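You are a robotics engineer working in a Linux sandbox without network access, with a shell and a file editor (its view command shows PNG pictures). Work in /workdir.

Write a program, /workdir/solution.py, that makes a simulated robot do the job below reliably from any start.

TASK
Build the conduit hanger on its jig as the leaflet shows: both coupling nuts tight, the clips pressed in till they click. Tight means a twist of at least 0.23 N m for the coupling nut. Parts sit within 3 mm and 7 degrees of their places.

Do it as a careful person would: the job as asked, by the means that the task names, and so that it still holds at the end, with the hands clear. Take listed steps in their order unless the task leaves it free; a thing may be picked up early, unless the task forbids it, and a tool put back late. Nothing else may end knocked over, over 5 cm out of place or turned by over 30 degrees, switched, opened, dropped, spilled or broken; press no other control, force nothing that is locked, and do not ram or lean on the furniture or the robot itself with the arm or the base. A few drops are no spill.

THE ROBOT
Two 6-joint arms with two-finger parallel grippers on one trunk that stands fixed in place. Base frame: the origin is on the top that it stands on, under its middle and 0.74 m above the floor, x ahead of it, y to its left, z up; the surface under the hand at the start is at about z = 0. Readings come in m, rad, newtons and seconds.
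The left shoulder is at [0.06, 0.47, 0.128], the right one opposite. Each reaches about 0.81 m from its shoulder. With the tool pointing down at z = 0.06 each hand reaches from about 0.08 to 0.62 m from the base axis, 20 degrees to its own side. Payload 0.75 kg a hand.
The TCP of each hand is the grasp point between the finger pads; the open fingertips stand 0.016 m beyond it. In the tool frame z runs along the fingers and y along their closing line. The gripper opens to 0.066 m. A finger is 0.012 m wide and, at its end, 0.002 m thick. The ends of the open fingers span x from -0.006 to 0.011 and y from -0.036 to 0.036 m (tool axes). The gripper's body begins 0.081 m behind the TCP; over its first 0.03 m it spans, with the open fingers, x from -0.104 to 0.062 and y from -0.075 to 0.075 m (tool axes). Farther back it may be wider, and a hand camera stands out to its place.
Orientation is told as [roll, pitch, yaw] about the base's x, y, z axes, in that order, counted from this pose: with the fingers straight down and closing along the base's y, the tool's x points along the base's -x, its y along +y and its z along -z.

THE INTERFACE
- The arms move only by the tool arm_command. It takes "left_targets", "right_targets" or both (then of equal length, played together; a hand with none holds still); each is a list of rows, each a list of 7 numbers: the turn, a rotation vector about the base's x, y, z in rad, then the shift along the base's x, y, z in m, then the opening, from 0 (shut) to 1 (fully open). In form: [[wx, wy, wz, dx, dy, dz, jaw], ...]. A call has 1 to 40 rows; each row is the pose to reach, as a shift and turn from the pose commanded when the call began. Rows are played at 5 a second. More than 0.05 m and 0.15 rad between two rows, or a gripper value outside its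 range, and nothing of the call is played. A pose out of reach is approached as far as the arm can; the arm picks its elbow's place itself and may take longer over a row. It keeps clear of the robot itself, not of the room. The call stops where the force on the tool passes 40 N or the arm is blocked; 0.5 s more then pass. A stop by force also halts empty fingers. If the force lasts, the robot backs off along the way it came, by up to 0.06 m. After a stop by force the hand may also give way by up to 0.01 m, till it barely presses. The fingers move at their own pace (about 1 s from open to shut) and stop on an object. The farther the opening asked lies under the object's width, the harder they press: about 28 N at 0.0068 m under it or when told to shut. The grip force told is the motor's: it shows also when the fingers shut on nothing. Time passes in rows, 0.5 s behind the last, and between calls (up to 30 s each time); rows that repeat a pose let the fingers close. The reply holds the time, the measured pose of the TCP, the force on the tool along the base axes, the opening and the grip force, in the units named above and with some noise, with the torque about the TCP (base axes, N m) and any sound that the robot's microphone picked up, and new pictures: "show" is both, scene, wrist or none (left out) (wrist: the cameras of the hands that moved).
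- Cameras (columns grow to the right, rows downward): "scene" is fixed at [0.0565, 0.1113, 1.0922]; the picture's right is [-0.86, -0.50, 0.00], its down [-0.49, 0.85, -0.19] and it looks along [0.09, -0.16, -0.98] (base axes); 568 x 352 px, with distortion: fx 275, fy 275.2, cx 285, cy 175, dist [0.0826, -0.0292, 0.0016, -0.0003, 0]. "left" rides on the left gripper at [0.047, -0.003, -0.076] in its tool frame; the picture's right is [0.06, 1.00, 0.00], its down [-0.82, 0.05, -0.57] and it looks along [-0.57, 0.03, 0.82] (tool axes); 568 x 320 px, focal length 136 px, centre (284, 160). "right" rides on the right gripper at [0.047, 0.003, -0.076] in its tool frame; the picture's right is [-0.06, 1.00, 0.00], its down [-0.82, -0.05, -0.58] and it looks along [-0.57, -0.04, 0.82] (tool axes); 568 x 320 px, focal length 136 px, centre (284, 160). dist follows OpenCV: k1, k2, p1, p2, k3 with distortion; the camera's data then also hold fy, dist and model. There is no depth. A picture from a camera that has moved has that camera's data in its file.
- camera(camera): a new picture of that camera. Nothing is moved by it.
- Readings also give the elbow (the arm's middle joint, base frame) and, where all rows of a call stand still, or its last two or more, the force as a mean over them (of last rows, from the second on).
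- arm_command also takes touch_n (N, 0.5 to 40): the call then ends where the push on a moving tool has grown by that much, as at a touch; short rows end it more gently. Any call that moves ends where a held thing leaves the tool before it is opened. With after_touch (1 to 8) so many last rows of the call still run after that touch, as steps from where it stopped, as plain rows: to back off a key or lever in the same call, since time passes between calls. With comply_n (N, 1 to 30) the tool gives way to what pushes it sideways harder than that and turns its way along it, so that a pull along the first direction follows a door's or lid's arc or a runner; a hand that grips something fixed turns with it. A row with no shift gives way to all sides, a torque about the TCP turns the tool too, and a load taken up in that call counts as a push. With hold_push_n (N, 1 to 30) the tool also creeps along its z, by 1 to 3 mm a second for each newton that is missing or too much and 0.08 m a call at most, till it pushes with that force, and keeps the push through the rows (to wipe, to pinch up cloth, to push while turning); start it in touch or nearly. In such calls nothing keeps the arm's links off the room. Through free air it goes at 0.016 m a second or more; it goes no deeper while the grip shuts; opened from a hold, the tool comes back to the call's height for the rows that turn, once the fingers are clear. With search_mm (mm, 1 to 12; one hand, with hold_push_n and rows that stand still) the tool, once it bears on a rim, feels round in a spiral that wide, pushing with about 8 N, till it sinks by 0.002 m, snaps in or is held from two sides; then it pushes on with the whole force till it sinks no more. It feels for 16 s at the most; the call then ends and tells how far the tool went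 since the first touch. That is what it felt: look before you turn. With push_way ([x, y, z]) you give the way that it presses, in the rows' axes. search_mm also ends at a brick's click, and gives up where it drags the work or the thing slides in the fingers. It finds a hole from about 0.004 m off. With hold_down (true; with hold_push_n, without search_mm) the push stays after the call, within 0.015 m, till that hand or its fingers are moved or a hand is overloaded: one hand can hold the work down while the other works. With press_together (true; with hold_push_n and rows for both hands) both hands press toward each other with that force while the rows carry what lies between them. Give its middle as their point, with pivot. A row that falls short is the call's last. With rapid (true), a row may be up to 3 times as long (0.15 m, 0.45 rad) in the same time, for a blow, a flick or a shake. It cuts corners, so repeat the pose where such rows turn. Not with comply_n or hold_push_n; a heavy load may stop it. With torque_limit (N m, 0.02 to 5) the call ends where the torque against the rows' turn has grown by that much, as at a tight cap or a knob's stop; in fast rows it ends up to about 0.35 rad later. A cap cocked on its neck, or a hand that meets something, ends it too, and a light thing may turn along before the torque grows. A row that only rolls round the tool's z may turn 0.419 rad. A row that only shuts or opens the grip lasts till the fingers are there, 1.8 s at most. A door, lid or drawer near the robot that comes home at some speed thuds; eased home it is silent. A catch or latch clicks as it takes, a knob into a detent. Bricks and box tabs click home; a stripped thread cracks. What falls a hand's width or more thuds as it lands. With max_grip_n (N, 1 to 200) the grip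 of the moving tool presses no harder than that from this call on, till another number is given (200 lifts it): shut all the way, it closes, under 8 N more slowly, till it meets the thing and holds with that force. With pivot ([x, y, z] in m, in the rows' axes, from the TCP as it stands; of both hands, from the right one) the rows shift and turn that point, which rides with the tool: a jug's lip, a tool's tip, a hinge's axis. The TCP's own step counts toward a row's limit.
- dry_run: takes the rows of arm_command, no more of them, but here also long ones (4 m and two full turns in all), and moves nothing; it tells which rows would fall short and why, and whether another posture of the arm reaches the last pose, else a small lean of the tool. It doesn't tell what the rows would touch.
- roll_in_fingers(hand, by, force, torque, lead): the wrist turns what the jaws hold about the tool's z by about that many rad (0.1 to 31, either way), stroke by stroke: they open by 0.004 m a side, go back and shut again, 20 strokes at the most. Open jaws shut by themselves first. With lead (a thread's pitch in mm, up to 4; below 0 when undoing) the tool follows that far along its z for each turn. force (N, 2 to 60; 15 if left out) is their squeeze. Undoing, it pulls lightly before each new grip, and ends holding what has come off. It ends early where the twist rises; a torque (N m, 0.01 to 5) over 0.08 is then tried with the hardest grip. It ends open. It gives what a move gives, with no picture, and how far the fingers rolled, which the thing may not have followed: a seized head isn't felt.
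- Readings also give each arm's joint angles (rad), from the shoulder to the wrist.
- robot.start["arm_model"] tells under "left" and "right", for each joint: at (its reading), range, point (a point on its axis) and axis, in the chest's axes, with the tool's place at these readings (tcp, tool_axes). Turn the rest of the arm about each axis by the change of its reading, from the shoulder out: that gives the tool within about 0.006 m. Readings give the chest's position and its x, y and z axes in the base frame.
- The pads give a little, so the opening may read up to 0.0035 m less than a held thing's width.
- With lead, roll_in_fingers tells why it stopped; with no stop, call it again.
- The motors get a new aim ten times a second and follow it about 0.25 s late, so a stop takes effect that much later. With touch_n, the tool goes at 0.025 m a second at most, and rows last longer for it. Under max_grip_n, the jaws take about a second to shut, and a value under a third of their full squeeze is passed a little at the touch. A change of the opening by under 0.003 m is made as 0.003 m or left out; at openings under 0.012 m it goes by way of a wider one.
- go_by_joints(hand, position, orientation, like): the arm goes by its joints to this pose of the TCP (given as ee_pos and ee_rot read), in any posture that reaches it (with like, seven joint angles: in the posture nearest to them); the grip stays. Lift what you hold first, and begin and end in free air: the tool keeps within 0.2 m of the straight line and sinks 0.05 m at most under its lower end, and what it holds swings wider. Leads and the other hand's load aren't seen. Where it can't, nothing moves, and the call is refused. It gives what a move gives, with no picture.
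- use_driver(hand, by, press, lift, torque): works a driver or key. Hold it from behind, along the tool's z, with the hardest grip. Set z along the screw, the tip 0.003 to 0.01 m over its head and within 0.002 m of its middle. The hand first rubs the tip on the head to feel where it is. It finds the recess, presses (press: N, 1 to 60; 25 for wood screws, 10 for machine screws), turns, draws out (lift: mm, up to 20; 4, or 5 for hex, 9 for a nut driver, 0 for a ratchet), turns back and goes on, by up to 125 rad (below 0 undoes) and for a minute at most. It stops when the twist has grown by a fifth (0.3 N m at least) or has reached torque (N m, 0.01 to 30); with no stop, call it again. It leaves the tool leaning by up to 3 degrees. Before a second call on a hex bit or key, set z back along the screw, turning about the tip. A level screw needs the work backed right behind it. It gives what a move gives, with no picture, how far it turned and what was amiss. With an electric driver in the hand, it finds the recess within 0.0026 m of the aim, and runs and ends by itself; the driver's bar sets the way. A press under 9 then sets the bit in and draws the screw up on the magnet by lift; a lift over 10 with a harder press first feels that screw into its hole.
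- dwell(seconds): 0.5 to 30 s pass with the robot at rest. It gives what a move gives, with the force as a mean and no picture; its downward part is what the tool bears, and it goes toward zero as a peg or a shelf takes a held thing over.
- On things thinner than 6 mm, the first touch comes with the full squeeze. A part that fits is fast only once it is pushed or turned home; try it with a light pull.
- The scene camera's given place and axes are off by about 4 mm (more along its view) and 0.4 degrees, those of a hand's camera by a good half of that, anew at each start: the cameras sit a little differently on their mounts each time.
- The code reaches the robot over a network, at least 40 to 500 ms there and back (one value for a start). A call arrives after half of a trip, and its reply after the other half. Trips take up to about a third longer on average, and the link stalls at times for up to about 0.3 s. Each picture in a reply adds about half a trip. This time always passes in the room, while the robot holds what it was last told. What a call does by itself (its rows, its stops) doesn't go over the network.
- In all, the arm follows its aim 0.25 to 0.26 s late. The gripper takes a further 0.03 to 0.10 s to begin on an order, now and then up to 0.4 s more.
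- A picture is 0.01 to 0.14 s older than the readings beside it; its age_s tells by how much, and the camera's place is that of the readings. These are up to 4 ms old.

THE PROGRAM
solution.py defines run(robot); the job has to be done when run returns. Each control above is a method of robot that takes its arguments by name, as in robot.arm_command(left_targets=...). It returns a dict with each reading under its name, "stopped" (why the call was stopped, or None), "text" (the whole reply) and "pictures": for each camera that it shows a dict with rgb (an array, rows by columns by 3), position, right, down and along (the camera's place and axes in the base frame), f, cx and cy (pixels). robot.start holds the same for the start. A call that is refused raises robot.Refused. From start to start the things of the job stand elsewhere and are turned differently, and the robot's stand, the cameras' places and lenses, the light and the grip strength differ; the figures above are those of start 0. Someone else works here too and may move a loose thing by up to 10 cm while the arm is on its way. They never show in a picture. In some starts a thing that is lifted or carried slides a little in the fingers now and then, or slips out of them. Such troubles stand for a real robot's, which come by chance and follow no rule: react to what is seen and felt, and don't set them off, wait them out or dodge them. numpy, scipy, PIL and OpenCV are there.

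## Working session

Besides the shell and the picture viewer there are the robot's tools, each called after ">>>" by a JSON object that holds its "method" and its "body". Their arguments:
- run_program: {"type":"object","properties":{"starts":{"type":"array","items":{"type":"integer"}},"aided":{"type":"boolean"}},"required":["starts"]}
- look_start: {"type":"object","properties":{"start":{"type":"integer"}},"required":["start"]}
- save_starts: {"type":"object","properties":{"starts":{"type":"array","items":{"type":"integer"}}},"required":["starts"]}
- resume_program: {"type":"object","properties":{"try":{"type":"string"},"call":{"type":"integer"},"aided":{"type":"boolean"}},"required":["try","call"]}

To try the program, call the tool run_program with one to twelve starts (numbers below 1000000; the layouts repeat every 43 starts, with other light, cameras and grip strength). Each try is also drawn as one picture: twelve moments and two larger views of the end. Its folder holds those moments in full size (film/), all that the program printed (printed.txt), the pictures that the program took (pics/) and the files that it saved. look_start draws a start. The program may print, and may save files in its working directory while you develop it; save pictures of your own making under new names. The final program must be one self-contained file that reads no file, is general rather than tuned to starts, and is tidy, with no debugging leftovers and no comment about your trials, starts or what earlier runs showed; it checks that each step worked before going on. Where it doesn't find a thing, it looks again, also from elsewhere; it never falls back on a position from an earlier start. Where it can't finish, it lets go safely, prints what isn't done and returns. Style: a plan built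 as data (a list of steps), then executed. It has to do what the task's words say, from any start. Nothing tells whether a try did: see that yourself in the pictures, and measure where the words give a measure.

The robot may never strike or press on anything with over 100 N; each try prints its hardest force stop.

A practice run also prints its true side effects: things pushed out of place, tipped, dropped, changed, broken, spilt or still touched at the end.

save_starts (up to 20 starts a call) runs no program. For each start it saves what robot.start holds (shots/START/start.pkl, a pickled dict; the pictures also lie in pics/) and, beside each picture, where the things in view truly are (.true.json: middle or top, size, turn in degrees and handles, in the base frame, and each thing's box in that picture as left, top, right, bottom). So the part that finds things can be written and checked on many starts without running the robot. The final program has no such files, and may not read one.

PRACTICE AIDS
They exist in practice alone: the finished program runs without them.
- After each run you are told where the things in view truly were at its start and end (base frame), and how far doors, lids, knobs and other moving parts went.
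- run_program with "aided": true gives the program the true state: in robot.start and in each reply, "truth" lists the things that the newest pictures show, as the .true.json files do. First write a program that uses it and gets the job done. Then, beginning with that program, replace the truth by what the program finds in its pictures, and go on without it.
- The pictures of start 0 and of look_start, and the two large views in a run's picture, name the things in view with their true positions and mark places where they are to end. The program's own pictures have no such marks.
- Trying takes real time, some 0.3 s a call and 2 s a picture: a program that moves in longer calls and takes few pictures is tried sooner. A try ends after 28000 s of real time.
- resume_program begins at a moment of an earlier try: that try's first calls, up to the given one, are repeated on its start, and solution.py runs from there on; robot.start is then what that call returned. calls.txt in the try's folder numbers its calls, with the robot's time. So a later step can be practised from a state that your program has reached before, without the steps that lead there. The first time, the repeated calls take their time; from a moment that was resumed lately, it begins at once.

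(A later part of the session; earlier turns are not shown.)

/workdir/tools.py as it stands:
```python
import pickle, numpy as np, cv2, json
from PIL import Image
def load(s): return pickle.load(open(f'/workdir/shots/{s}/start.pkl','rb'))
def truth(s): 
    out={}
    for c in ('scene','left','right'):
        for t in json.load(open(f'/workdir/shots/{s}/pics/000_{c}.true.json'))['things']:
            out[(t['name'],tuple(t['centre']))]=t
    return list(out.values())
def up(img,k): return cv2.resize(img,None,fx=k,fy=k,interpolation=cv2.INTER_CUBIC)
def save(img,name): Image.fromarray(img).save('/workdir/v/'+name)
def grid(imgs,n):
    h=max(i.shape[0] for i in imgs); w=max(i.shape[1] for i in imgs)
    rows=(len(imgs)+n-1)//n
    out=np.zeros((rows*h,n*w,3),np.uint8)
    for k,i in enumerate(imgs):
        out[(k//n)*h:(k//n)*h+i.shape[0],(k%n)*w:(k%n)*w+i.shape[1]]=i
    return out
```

View /workdir/v/a.png

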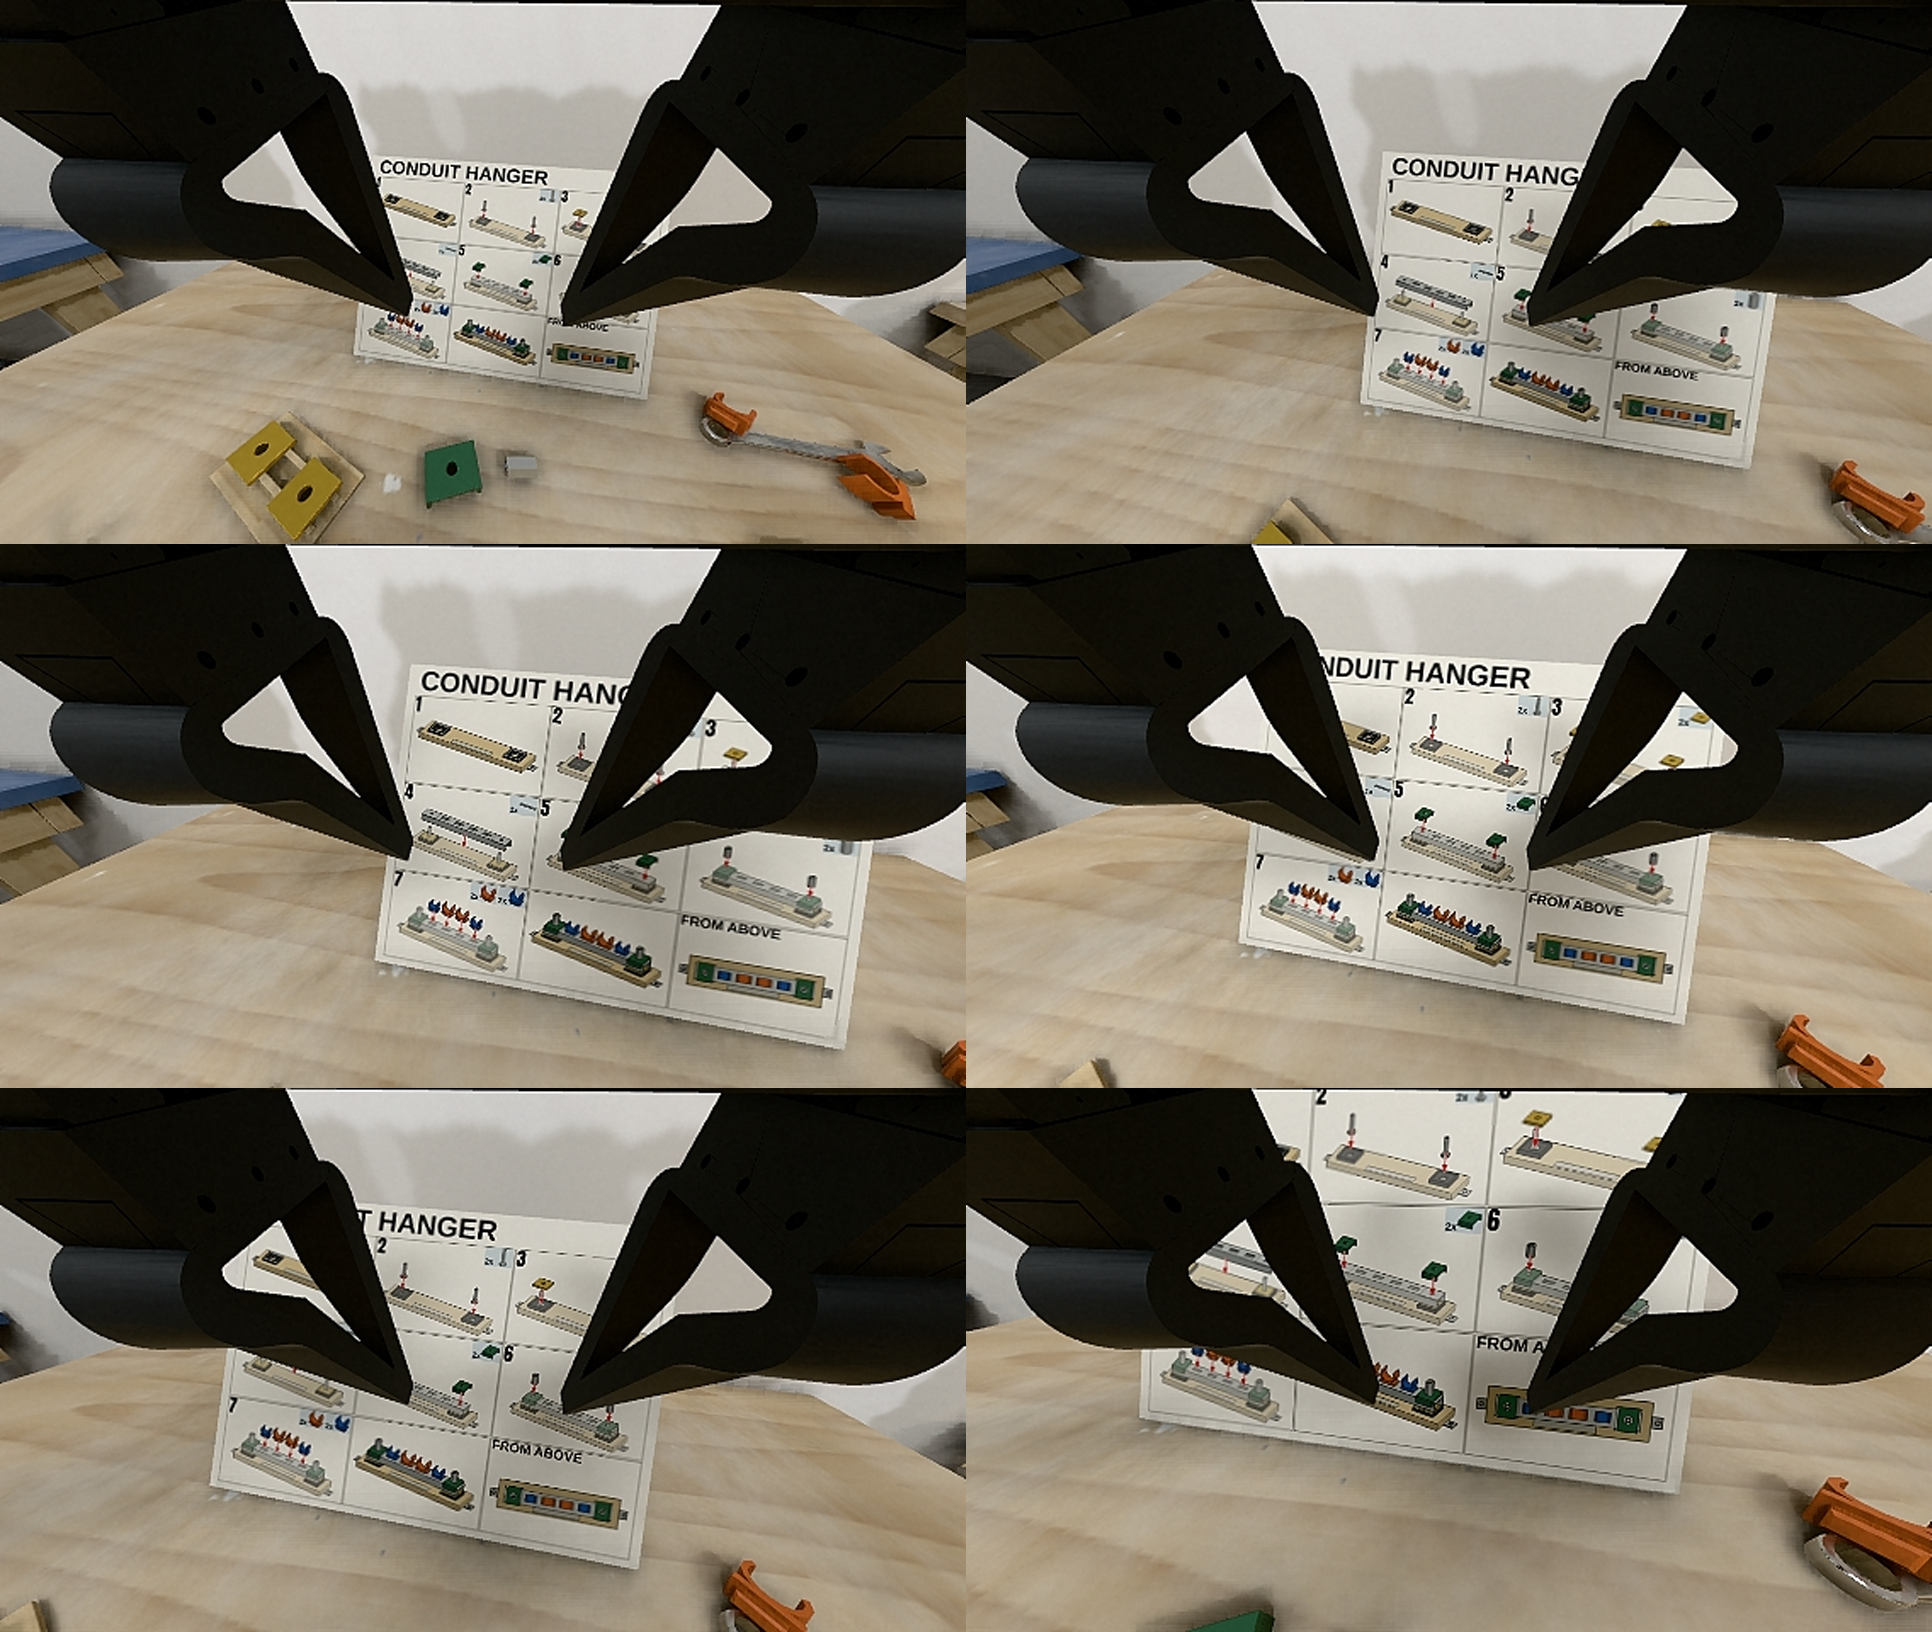

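View /workdir/v/b.png

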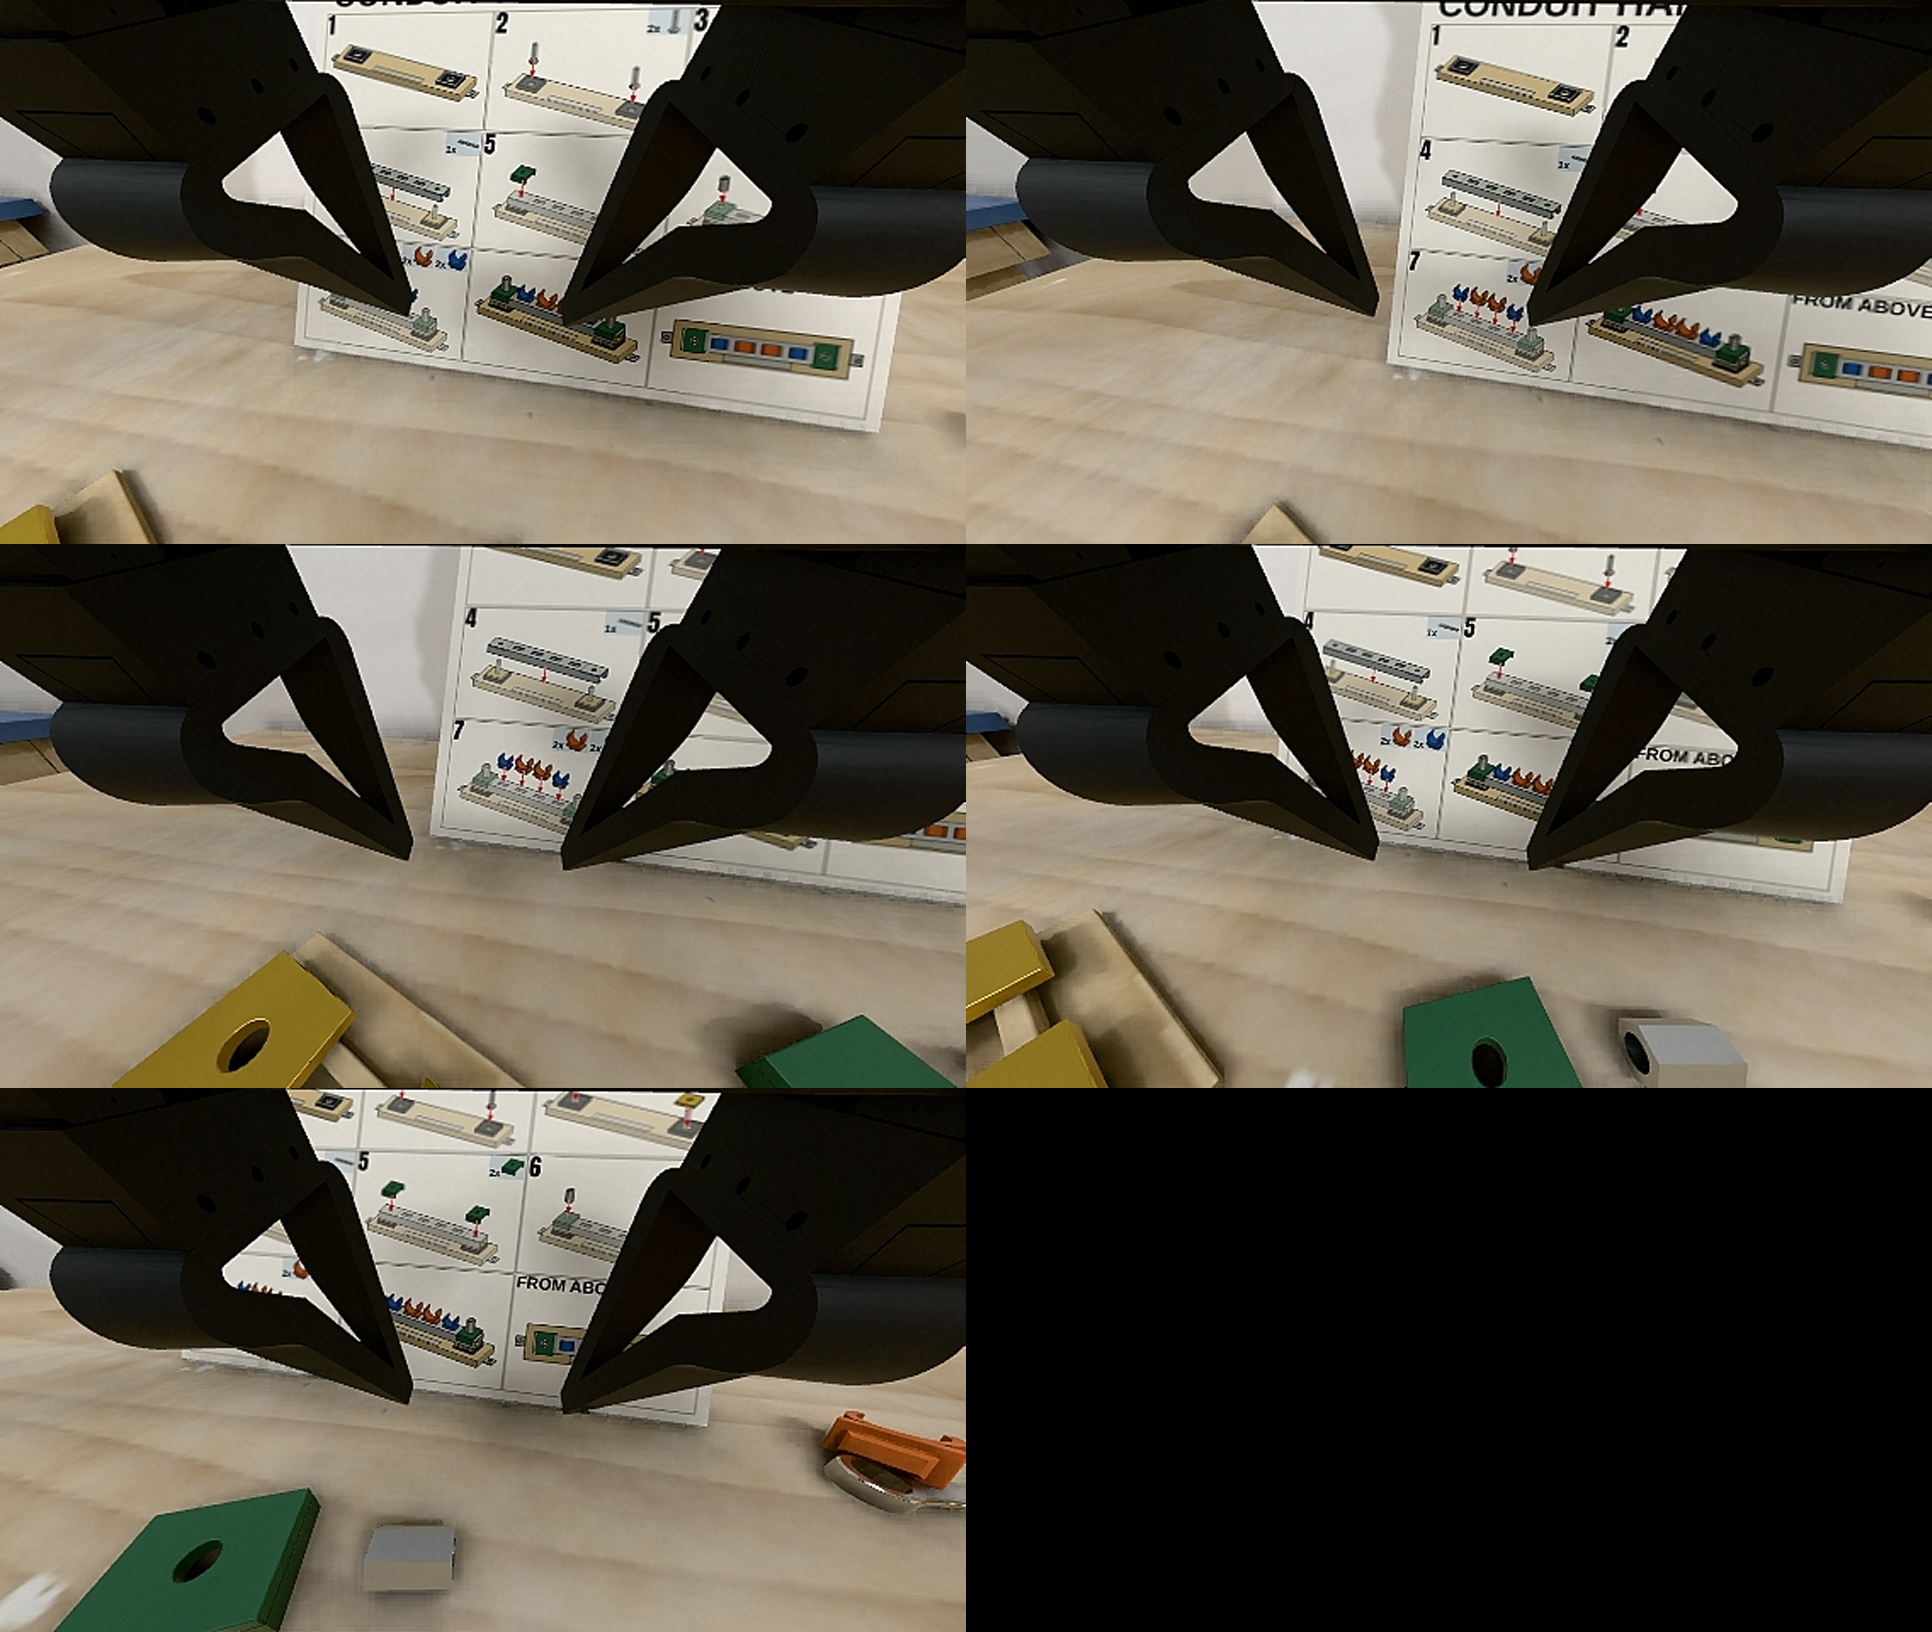

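View /workdir/v/c.png

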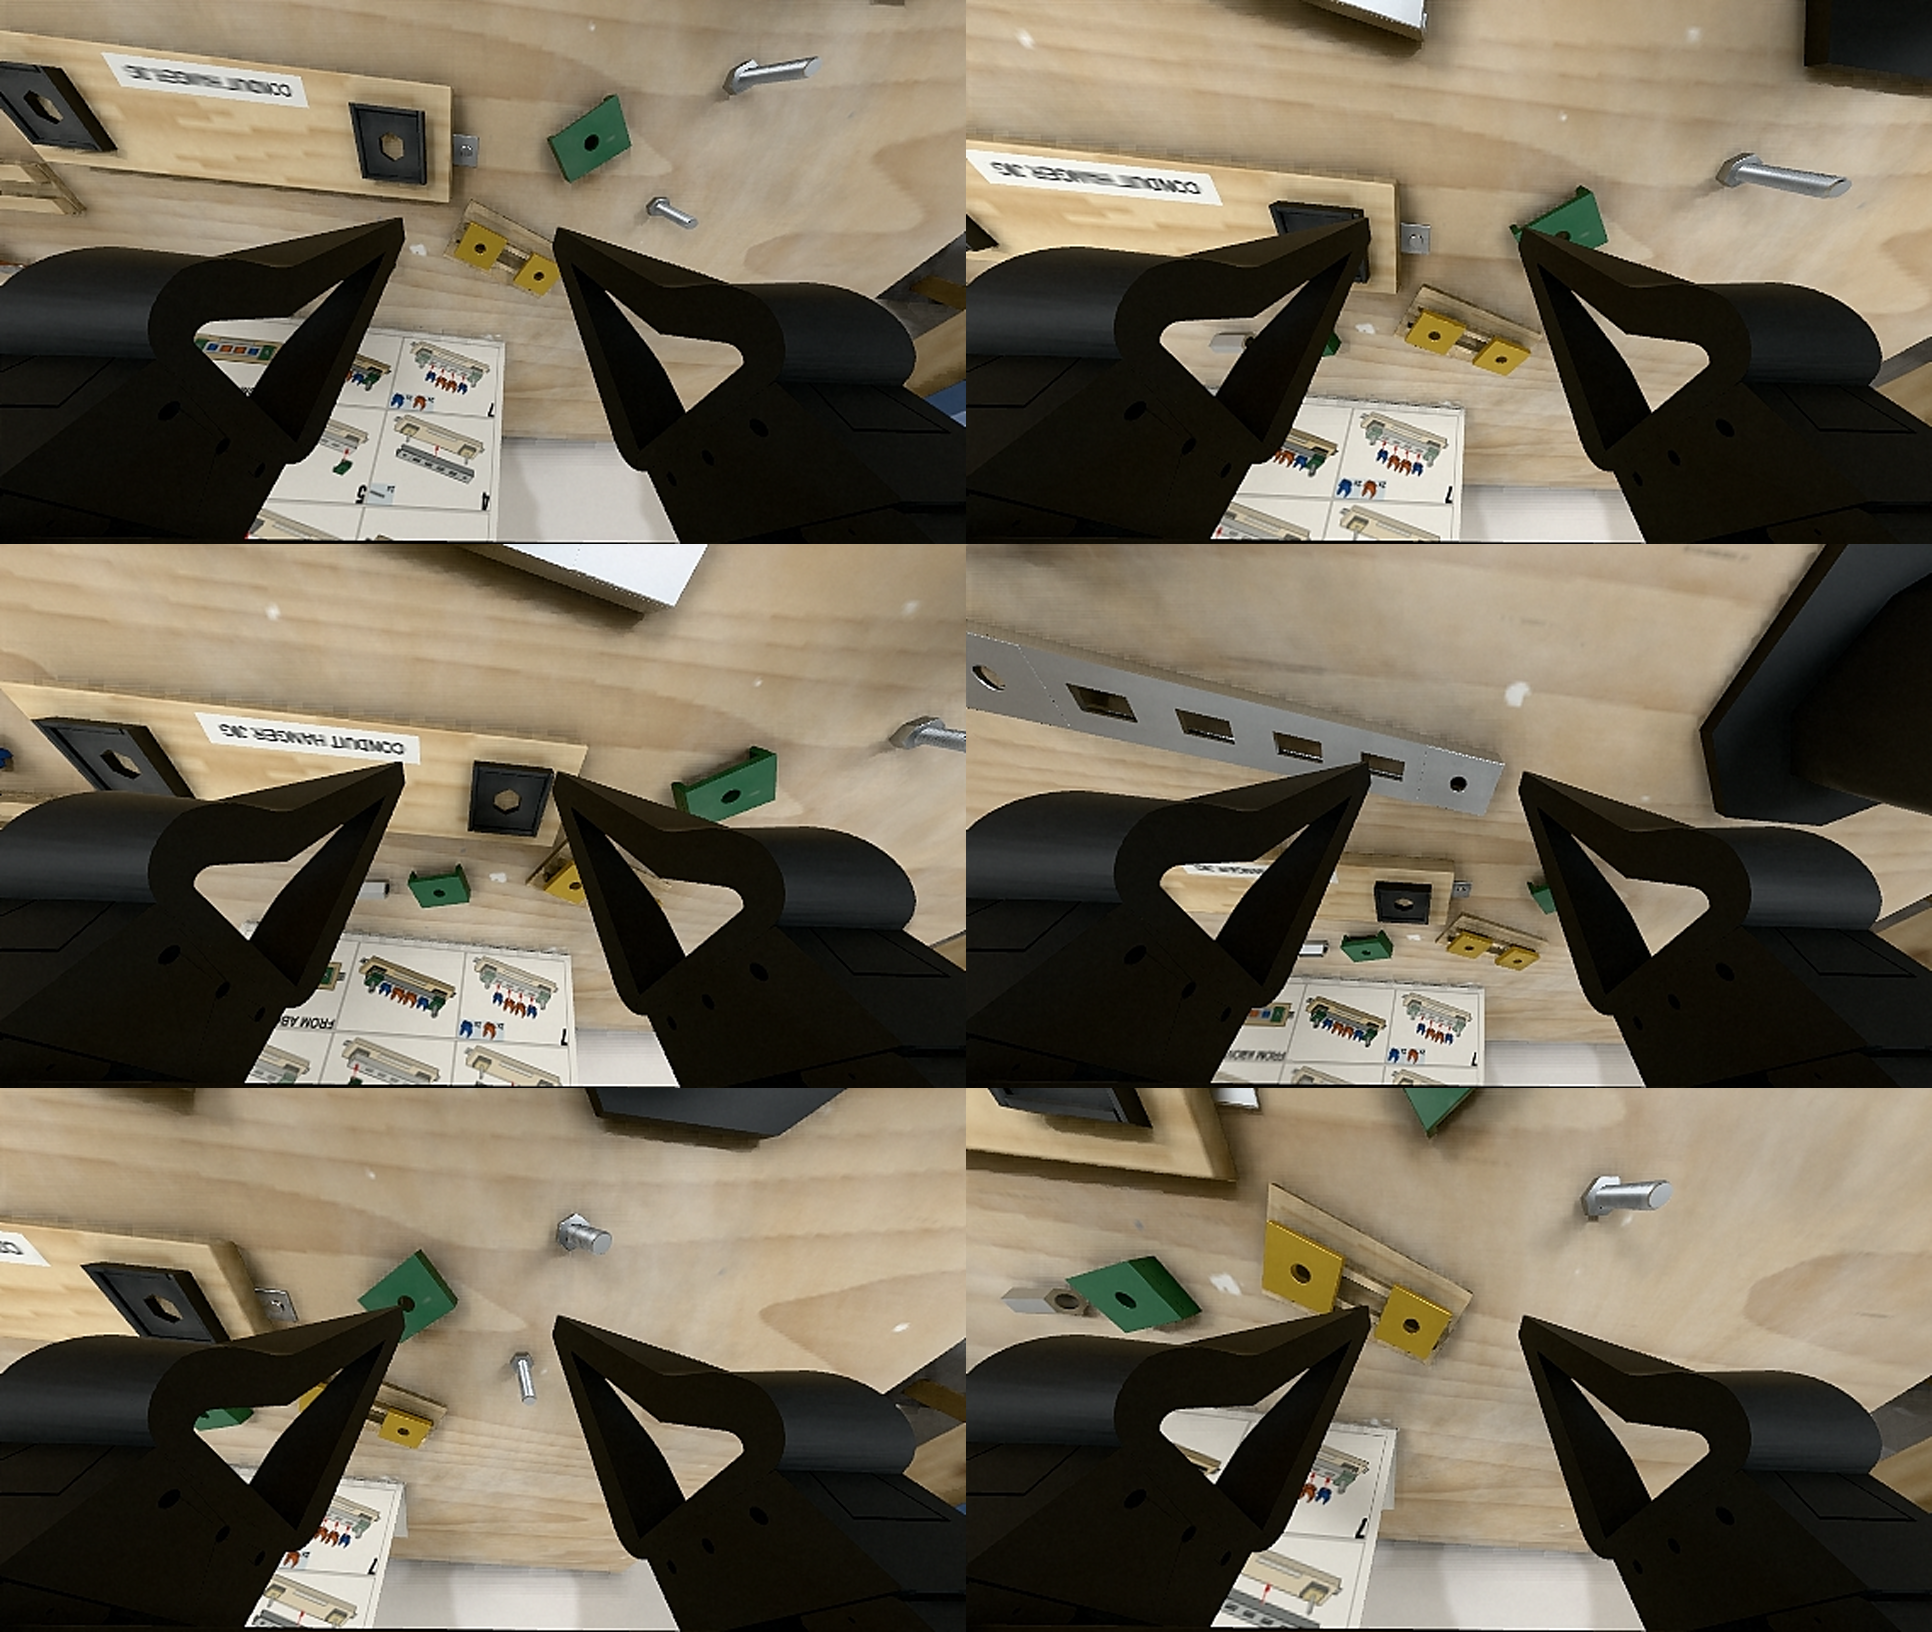

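View /workdir/v/d.png

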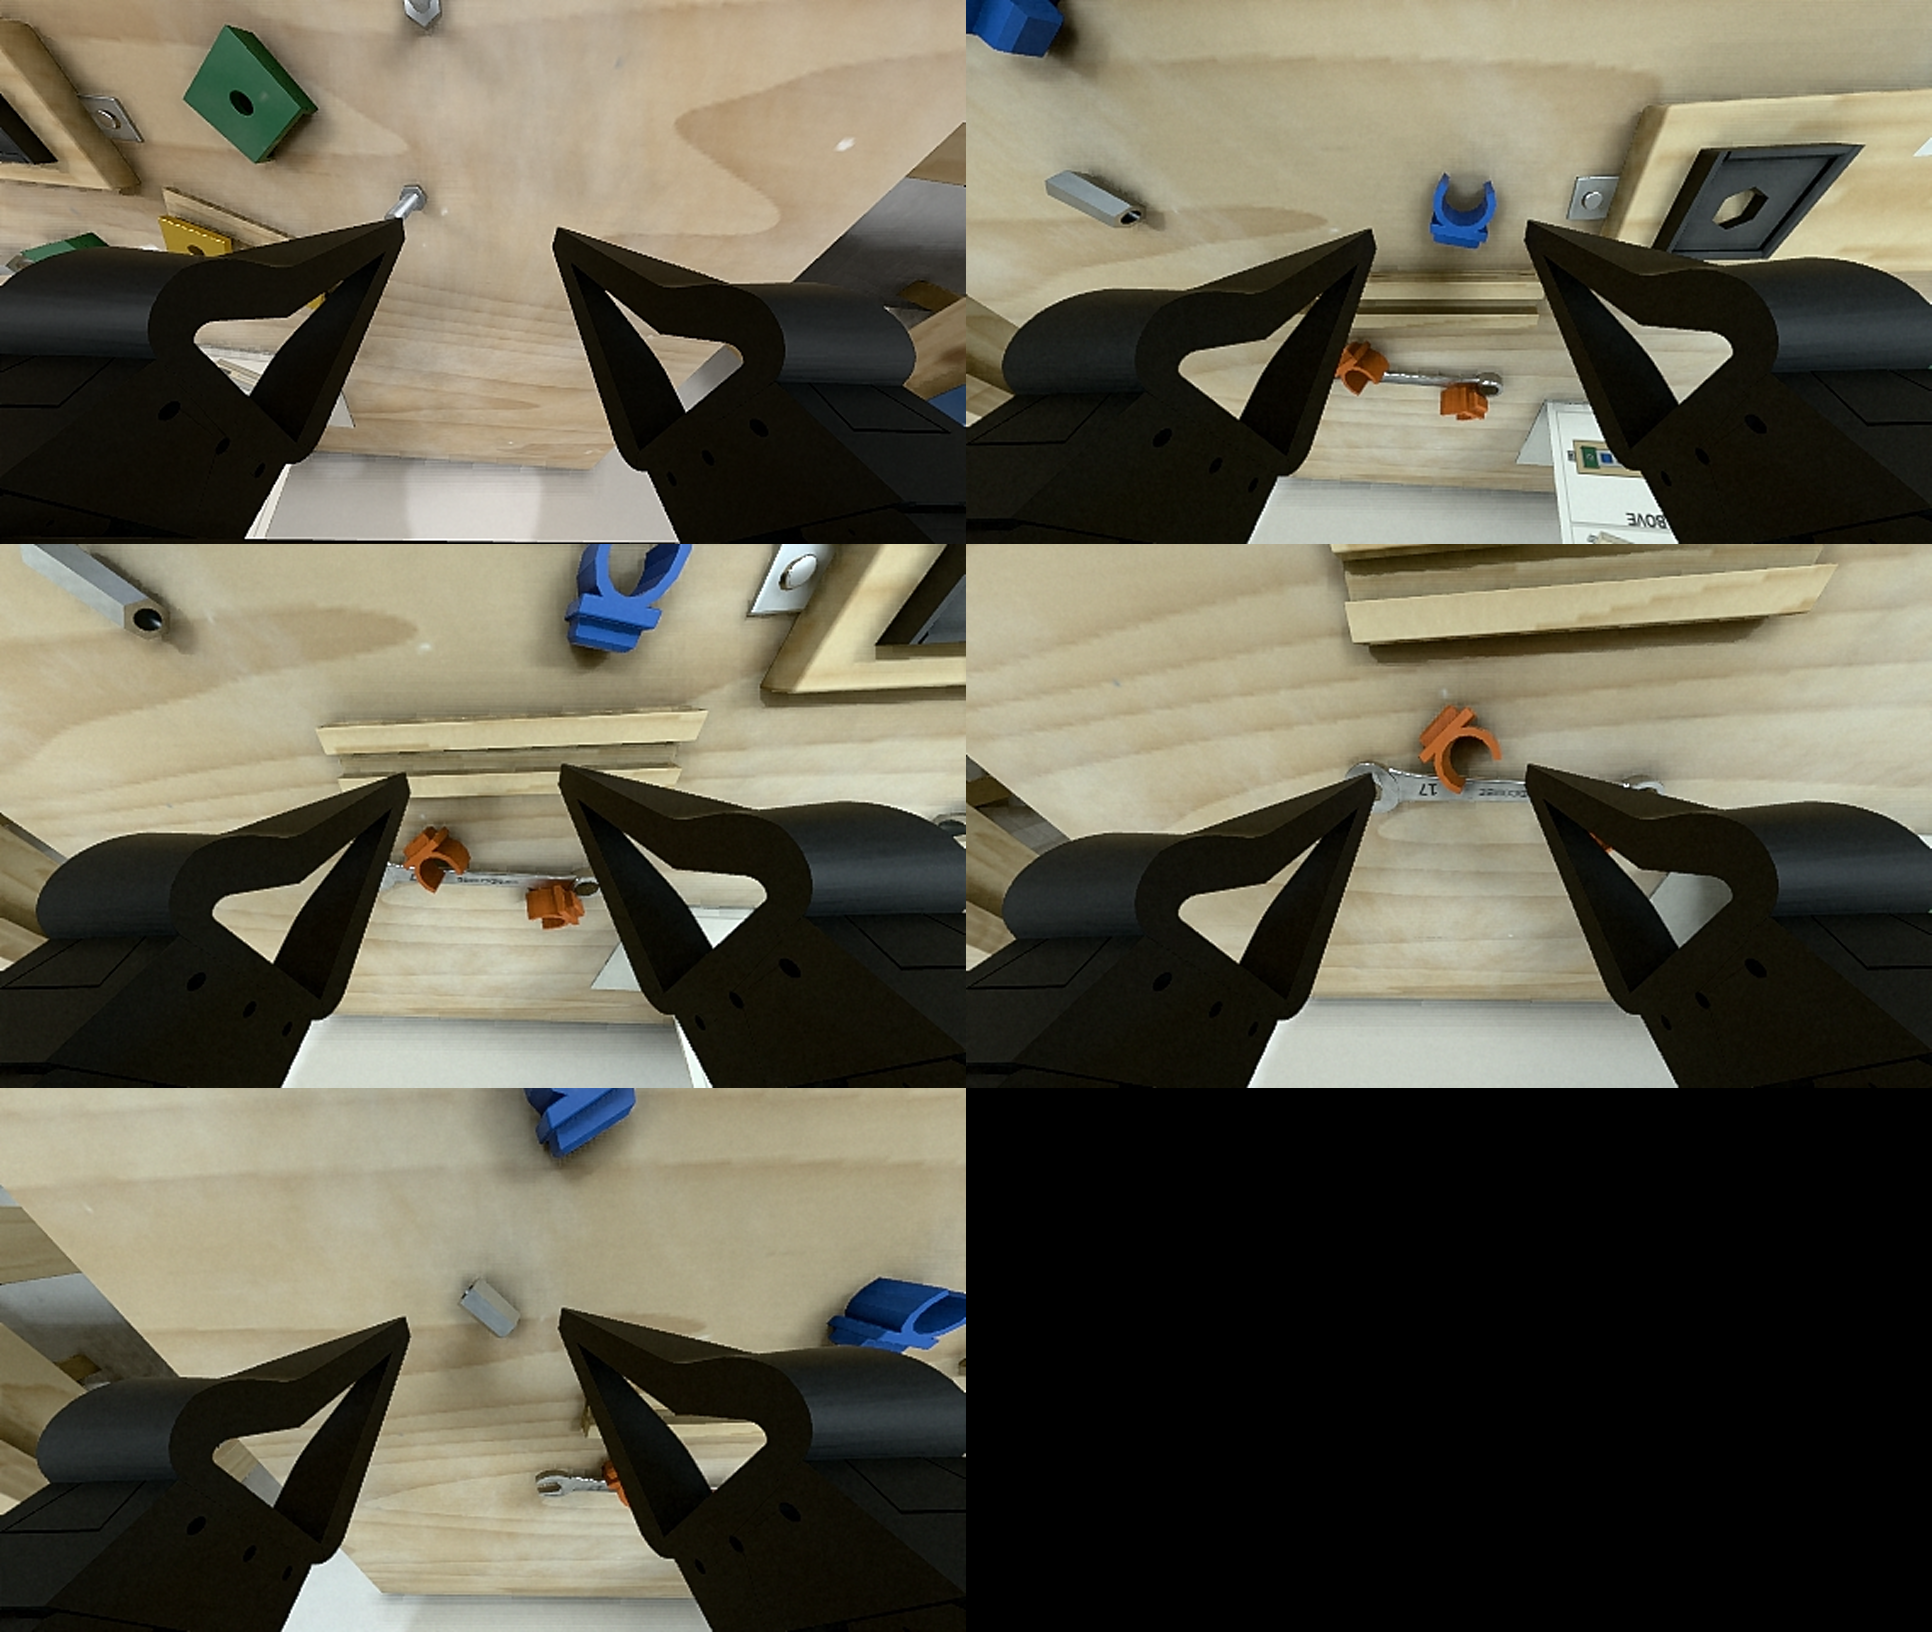

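```bash
cd /workdir; mkdir -p src; cat > kin.py <<'E'
import numpy as np
from scipy.spatial.transform import Rotation as Rot
R0=np.diag([-1.,1,-1])
def rx(a): c,s=np.cos(a),np.sin(a); return np.array([[1,0,0],[0,c,-s],[0,s,c]])
def ry(a): c,s=np.cos(a),np.sin(a); return np.array([[c,0,s],[0,1,0],[-s,0,c]])
def rz(a): c,s=np.cos(a),np.sin(a); return np.array([[c,-s,0],[s,c,0],[0,0,1]])
def frame(R=np.eye(3),p=(0,0,0)):
    T=np.eye(4); T[:3,:3]=R; T[:3,3]=p; return T
def pose(r,h): return frame(Rot.from_euler('xyz',r[h+'_ee_rot']).as_matrix()@R0,r[h+'_ee_pos'])
SG={'left':-1,'right':1}
G=dict(sx=0.06,sy=0.47,sz=0.128,ux=0.0596,uz=0.3,f=0.3,t=0.1998)
def joints(r,h):
    q=np.array(r[h+'_joint angles'])[[0,1,3,4,5,6]]; s=SG[h]; return q*[s,1,1,s,1,s]
def fk(q,h,g=G,full=False):
    S=np.array([g['sx'],-SG[h]*g['sy'],g['sz']]); A=rz(q[0]); B=A@ry(q[1]); E=S+B@[g['ux'],0,g['uz']]
    C=B@ry(q[2]); W=E+C[:,2]*g['f']; D=C@rz(q[3]); F=D@ry(q[4]); R=F@rz(q[5]); P=W+R[:,2]*g['t']
    if full: return frame(R,P),np.array([S,S,E,W,W,W]),np.array([A[:,2],A[:,1],A[:,1],C[:,2],D[:,1],F[:,2]])
    return frame(R,P)
def jac(q,h):
    T,pts,ax=fk(q,h,full=True); return np.vstack([np.cross(ax,T[:3,3]-pts).T,ax.T])
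def wrap(a): return (a+np.pi)%(2*np.pi)-np.pi
def ik(T,h,near=None,g=G):
    S=np.array([g['sx'],-SG[h]*g['sy'],g['sz']]); W=T[:3,3]-T[:3,2]*g['t']-S
    q0=np.arctan2(W[1],W[0]); r=np.hypot(W[0],W[1]); d=np.hypot(r,W[2]); u=np.hypot(g['ux'],g['uz']); f=g['f']
    c=(d*d-u*u-f*f)/(2*u*f)
    if abs(c)>1: return None
    e=np.arccos(c); off=np.arctan2(g['ux'],g['uz'])
    q1=np.arctan2(r,W[2])-np.arctan2(f*np.sin(e),u+f*np.cos(e))-off; q2=e+off
    M=(rz(q0)@ry(q1+q2)).T@T[:3,:3]
    a=np.array([q0,q1,q2,np.arctan2(M[1,2],M[0,2]),np.arccos(np.clip(M[2,2],-1,1)),np.arctan2(M[2,1],-M[2,0])])
    b=a.copy(); b[3]=wrap(a[3]+np.pi); b[4]=-a[4]; b[5]=wrap(a[5]+np.pi)
    if near is None: return a
    return a if abs(a-near).sum()<abs(b-near).sum() else b
E
python -c "
from kin import *
from tools import *
from scipy.optimize import least_squares
L=pickle.load(open('runs/005_start0/log.pkl','rb'))+[load(s) for s in range(46)]
ks=list(G)
def res(x):
    g=dict(zip(ks,x)); return np.concatenate([(fk(joints(r,h),h,g)-pose(r,h))[:3,3] for r in L for h in SG])
s=least_squares(res,[G[k] for k in ks]); print(dict(zip(ks,s.x.round(5))),s.fun.std(),res([G[k] for k in ks]).std())
for r in L[:3]+L[-6:]: print(ik(pose(r,'left'),'left').round(4)-joints(r,'left'), r['chest position'], r['chest axes'])
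for r in L[:3]+L[-3:]:
  for h in r['pictures']:
    if h=='scene': continue
    p=r['pictures'][h]; C=frame(np.array([p['right'],p['down'],p['along']]).T,p['position']); print(h,(np.linalg.inv(pose(r,h))@C)[:3].round(4).ravel())
"
cat > exp.py <<'E'
import pickle
def run(robot):
    log=[]; h='left'
    cmd=pose(robot.start,h); q=ik(cmd,h)
    def send(Ts,**k):
        nonlocal cmd
        rows=[list(Rot.from_matrix(T[:3,:3]@cmd[:3,:3].T).as_rotvec())+list(T[:3,3]-cmd[:3,3])+[1] for T in Ts]
        r=robot.arm_command(left_targets=rows,**k); cmd=Ts[-1]; log.append((ik(cmd,h),r)); return r
    def goq(qt,n=None,hold=2):
        q0=ik(cmd,h); n=n or int(abs(qt-q0).max()/0.05)+1
        return send([fk(q0+(qt-q0)*min(k,n)/n,h) for k in range(1,n+1+hold)])
    rng=np.random.default_rng(0)
    for p in ([0.28,0.15,0.14],[0.28,-0.02,0.14],[0.3,0.4,0.14]):
        qc=ik(frame(R0,p),h); goq(qc)
        for k in range(3):
            log.append((ik(cmd,h),robot.dwell(seconds=1.5)))
        for d in list(range(1,9))+list(range(7,-9,-1))+list(range(-7,1)):
            goq(qc+d*0.005*np.array([1,1,-1,1,1,1]))
        for k in range(25):
            goq(qc+rng.normal(size=6)*0.025)
    pickle.dump(log,open('log.pkl','wb'))
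E
cat kin.py exp.py > solution.py
```

```text
{'sx': np.float64(0.06023), 'sy': np.float64(0.46985), 'sz': np.float64(0.12803), 'ux': np.float64(0.05946), 'uz': np.float64(0.2999), 'f': np.float64(0.29989), 't': np.float64(0.19957)} 0.0002587165804946672 0.0002744809284967066
[ 0.0005 -0.0016  0.0011 -0.0004 -0.0018 -0.0007] [-0.0, -0.0001, 0.1281] [[1.0, 0.0, 0.0], [0.0, 1.0, 0.0], [0.0, 0.0, 1.0]]
[-0.0012 -0.0007 -0.0006  0.0009  0.0014 -0.0011] [-0.0, -0.0001, 0.1281] [[1.0, 0.0, 0.0], [0.0, 1.0, 0.0], [0.0, 0.0, 1.0]]
[-1.4e-03 -1.0e-03  8.0e-04  1.0e-03 -1.0e-04 -2.6e-03] [-0.0, -0.0001, 0.1281] [[1.0, 0.0, 0.0], [0.0, 1.0, 0.0], [0.0, 0.0, 1.0]]
[ 0.0008 -0.0011 -0.0003  0.0006 -0.0006 -0.001 ] [0.0001, -0.0, 0.1281] [[1.0, 0.0, 0.0], [0.0, 1.0, 0.0], [0.0, 0.0, 1.0]]
[ 0.0012  0.0004 -0.0013  0.0008  0.0012 -0.0007] [-0.0, 0.0, 0.1281] [[1.0, 0.0, 0.0], [0.0, 1.0, 0.0], [0.0, 0.0, 1.0]]
[-4.0e-04  7.0e-04 -1.0e-04  1.5e-03 -1.2e-03 -2.1e-03] [-0.0001, -0.0, 0.128] [[1.0, 0.0, 0.0], [0.0, 1.0, 0.0], [0.0, 0.0, 1.0]]
[-0.001  -0.0017  0.0004  0.0025 -0.0005 -0.001 ] [-0.0001, 0.0, 0.128] [[1.0, 0.0, 0.0], [0.0, 1.0, 0.0], [0.0, 0.0, 1.0]]
[-0.0005  0.0001  0.0004  0.0004  0.0004 -0.0005] [0.0, -0.0001, 0.1279] [[1.0, 0.0, 0.0], [0.0, 1.0, 0.0], [0.0, 0.0, 1.0]]
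[0.0007 0.0003 0.     0.0008 0.     0.0008] [0.0001, -0.0002, 0.1281] [[1.0, 0.0, 0.0], [0.0, 1.0, 0.0], [0.0, 0.0, 1.0]]
left [ 5.960e-02 -8.169e-01 -5.737e-01  4.810e-02  9.982e-01  4.830e-02
  3.490e-02 -3.400e-03 -7.000e-04 -5.748e-01  8.183e-01 -7.650e-02]
left [ 0.0599 -0.8171 -0.5736  0.0485  0.9982  0.0495  0.0336 -0.0032  0.001
 -0.5744  0.8185 -0.0764]
left [ 5.880e-02 -8.173e-01 -5.732e-01  4.840e-02  9.983e-01  4.840e-02
  3.330e-02 -3.100e-03  6.000e-04 -5.741e-01  8.187e-01 -7.650e-02]
right [-5.810e-02 -8.162e-01 -5.747e-01  4.650e-02  9.983e-01 -4.760e-02
 -3.310e-02  2.800e-03 -5.000e-04 -5.757e-01  8.176e-01 -7.480e-02]
left [ 6.090e-02 -8.168e-01 -5.738e-01  4.570e-02  9.982e-01  5.030e-02
  3.430e-02 -3.900e-03  9.000e-04 -5.747e-01  8.184e-01 -7.590e-02]
right [-0.0606 -0.8162 -0.5745  0.047   0.9981 -0.0507 -0.0334  0.0029 -0.0018
 -0.5756  0.8178 -0.0746]
left [ 6.150e-02 -8.157e-01 -5.751e-01  4.600e-02  9.981e-01  5.020e-02
  3.560e-02 -2.600e-03 -2.000e-04 -5.762e-01  8.173e-01 -7.560e-02]
right [-5.980e-02 -8.168e-01 -5.739e-01  4.760e-02  9.982e-01 -4.930e-02
 -3.380e-02  3.000e-03 -7.000e-04 -5.749e-01  8.183e-01 -7.360e-02]
left [ 5.950e-02 -8.159e-01 -5.752e-01  4.580e-02  9.982e-01  4.870e-02
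  3.410e-02 -3.700e-03  3.000e-04 -5.763e-01  8.173e-01 -7.580e-02]
```

>>> {"method": "run_program", "body": {"starts": [0,1]}}

```text
start 0: the program ran to its end; ended at 291 s after 183 calls; force stops 0; side effects: none; picture: runs/006_start0/film.png
truly, at the start (base frame, m): slotted strut middle [0.131, 0.088, 0.011], turned -98.0 degrees; hex bolt middle [0.309, 0.42, 0.024], turned 68.0 degrees; square washer middle [0.391, 0.319, 0.017], turned -112.0 degrees; saddle washer middle [0.262, 0.332, 0.008], turned 40.0 degrees; hex bolt middle [0.211, 0.431, 0.024], turned 157.0 degrees; square washer middle [0.364, 0.252, 0.017], turned -112.0 degrees; saddle washer middle [0.396, 0.126, 0.008], turned -161.0 degrees; coupling nut middle [0.269, -0.42, 0.009], turned -135.0 degrees; coupling nut middle [0.407, 0.057, 0.009], turned -84.0 degrees; small conduit clip middle [0.186, -0.386, 0.011], turned -65.0 degrees; large conduit clip middle [0.424, -0.301, 0.014], turned 132.0 degrees; large conduit clip middle [0.484, -0.204, 0.016], turned 31.0 degrees; small conduit clip middle [0.283, -0.204, 0.011], turned -102.0 degrees; washer holder middle [0.378, 0.286, 0.007], turned -112.0 degrees; clip holder middle [0.35, -0.25, 0.008], turned -90.0 degrees; conduit hanger leaflet middle [0.606, 0.087, 0.133], turned -93.0 degrees
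truly, at the end (base frame, m): slotted strut middle [0.131, 0.088, 0.011], turned -98.0 degrees; hex bolt middle [0.309, 0.42, 0.024], turned 68.0 degrees; square washer middle [0.391, 0.319, 0.017], turned -112.0 degrees; saddle washer middle [0.262, 0.332, 0.008], turned 40.0 degrees; hex bolt middle [0.211, 0.431, 0.024], turned 157.0 degrees; square washer middle [0.364, 0.252, 0.017], turned -112.0 degrees; saddle washer middle [0.396, 0.126, 0.008], turned -161.0 degrees; coupling nut middle [0.269, -0.42, 0.009], turned -135.0 degrees; coupling nut middle [0.407, 0.057, 0.009], turned -84.0 degrees; small conduit clip middle [0.186, -0.386, 0.011], turned -65.0 degrees; large conduit clip middle [0.424, -0.301, 0.014], turned 132.0 degrees; large conduit clip middle [0.484, -0.204, 0.016], turned 31.0 degrees; small conduit clip middle [0.283, -0.204, 0.011], turned -102.0 degrees; washer holder middle [0.378, 0.286, 0.007], turned -112.0 degrees; clip holder middle [0.35, -0.25, 0.008], turned -90.0 degrees; spanner middle [0.459, -0.273, 0.005], turned -94.0 degrees

start 1: the program ran to its end; ended at 256 s after 183 calls; force stops 0; side effects: none; picture: runs/006_start1/film.png
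truly, at the start (base frame, m): slotted strut middle [0.392, 0.167, 0.011], turned -101.0 degrees; hex bolt middle [0.193, 0.152, 0.024], turned 98.0 degrees; square washer middle [0.289, 0.442, 0.017], turned -89.0 degrees; saddle washer middle [0.18, 0.305, 0.008], turned 50.0 degrees; hex bolt middle [0.089, 0.132, 0.024], turned 72.0 degrees; square washer middle [0.29, 0.37, 0.017], turned -89.0 degrees; saddle washer middle [0.433, 0.37, 0.008], turned 24.0 degrees; coupling nut middle [0.104, -0.152, 0.009], turned 106.0 degrees; coupling nut middle [0.175, -0.173, 0.009], turned 63.0 degrees; small conduit clip middle [0.414, -0.196, 0.015], turned -118.0 degrees; large conduit clip middle [0.441, -0.247, 0.018], turned -102.0 degrees; large conduit clip middle [0.371, -0.359, 0.011], turned 92.0 degrees; small conduit clip middle [0.179, -0.066, 0.011], turned 122.0 degrees; washer holder middle [0.29, 0.406, 0.007], turned -89.0 degrees; clip holder middle [0.35, -0.2, 0.008], turned -90.0 degrees; spanner middle [0.439, -0.187, 0.005], turned -87.0 degrees
truly, at the end (base frame, m): slotted strut middle [0.392, 0.167, 0.011], turned -101.0 degrees; hex bolt middle [0.193, 0.152, 0.024], turned 98.0 degrees; square washer middle [0.289, 0.442, 0.017], turned -89.0 degrees; saddle washer middle [0.18, 0.305, 0.008], turned 50.0 degrees; hex bolt middle [0.089, 0.132, 0.024], turned 72.0 degrees; square washer middle [0.29, 0.37, 0.017], turned -89.0 degrees; saddle washer middle [0.433, 0.37, 0.008], turned 24.0 degrees; coupling nut middle [0.104, -0.152, 0.009], turned 106.0 degrees; coupling nut middle [0.175, -0.173, 0.009], turned 63.0 degrees; small conduit clip middle [0.414, -0.196, 0.015], turned -118.0 degrees; large conduit clip middle [0.441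, -0.247, 0.018], turned -102.0 degrees; large conduit clip middle [0.371, -0.359, 0.011], turned 92.0 degrees; small conduit clip middle [0.179, -0.066, 0.011], turned 122.0 degrees; washer holder middle [0.29, 0.406, 0.007], turned -89.0 degrees; clip holder middle [0.35, -0.2, 0.008], turned -90.0 degrees; spanner middle [0.439, -0.187, 0.005], turned -87.0 degrees
```

```bash
ls /workdir/runs
```

```text
002_start1
005_start0
006_start0
006_start1
```

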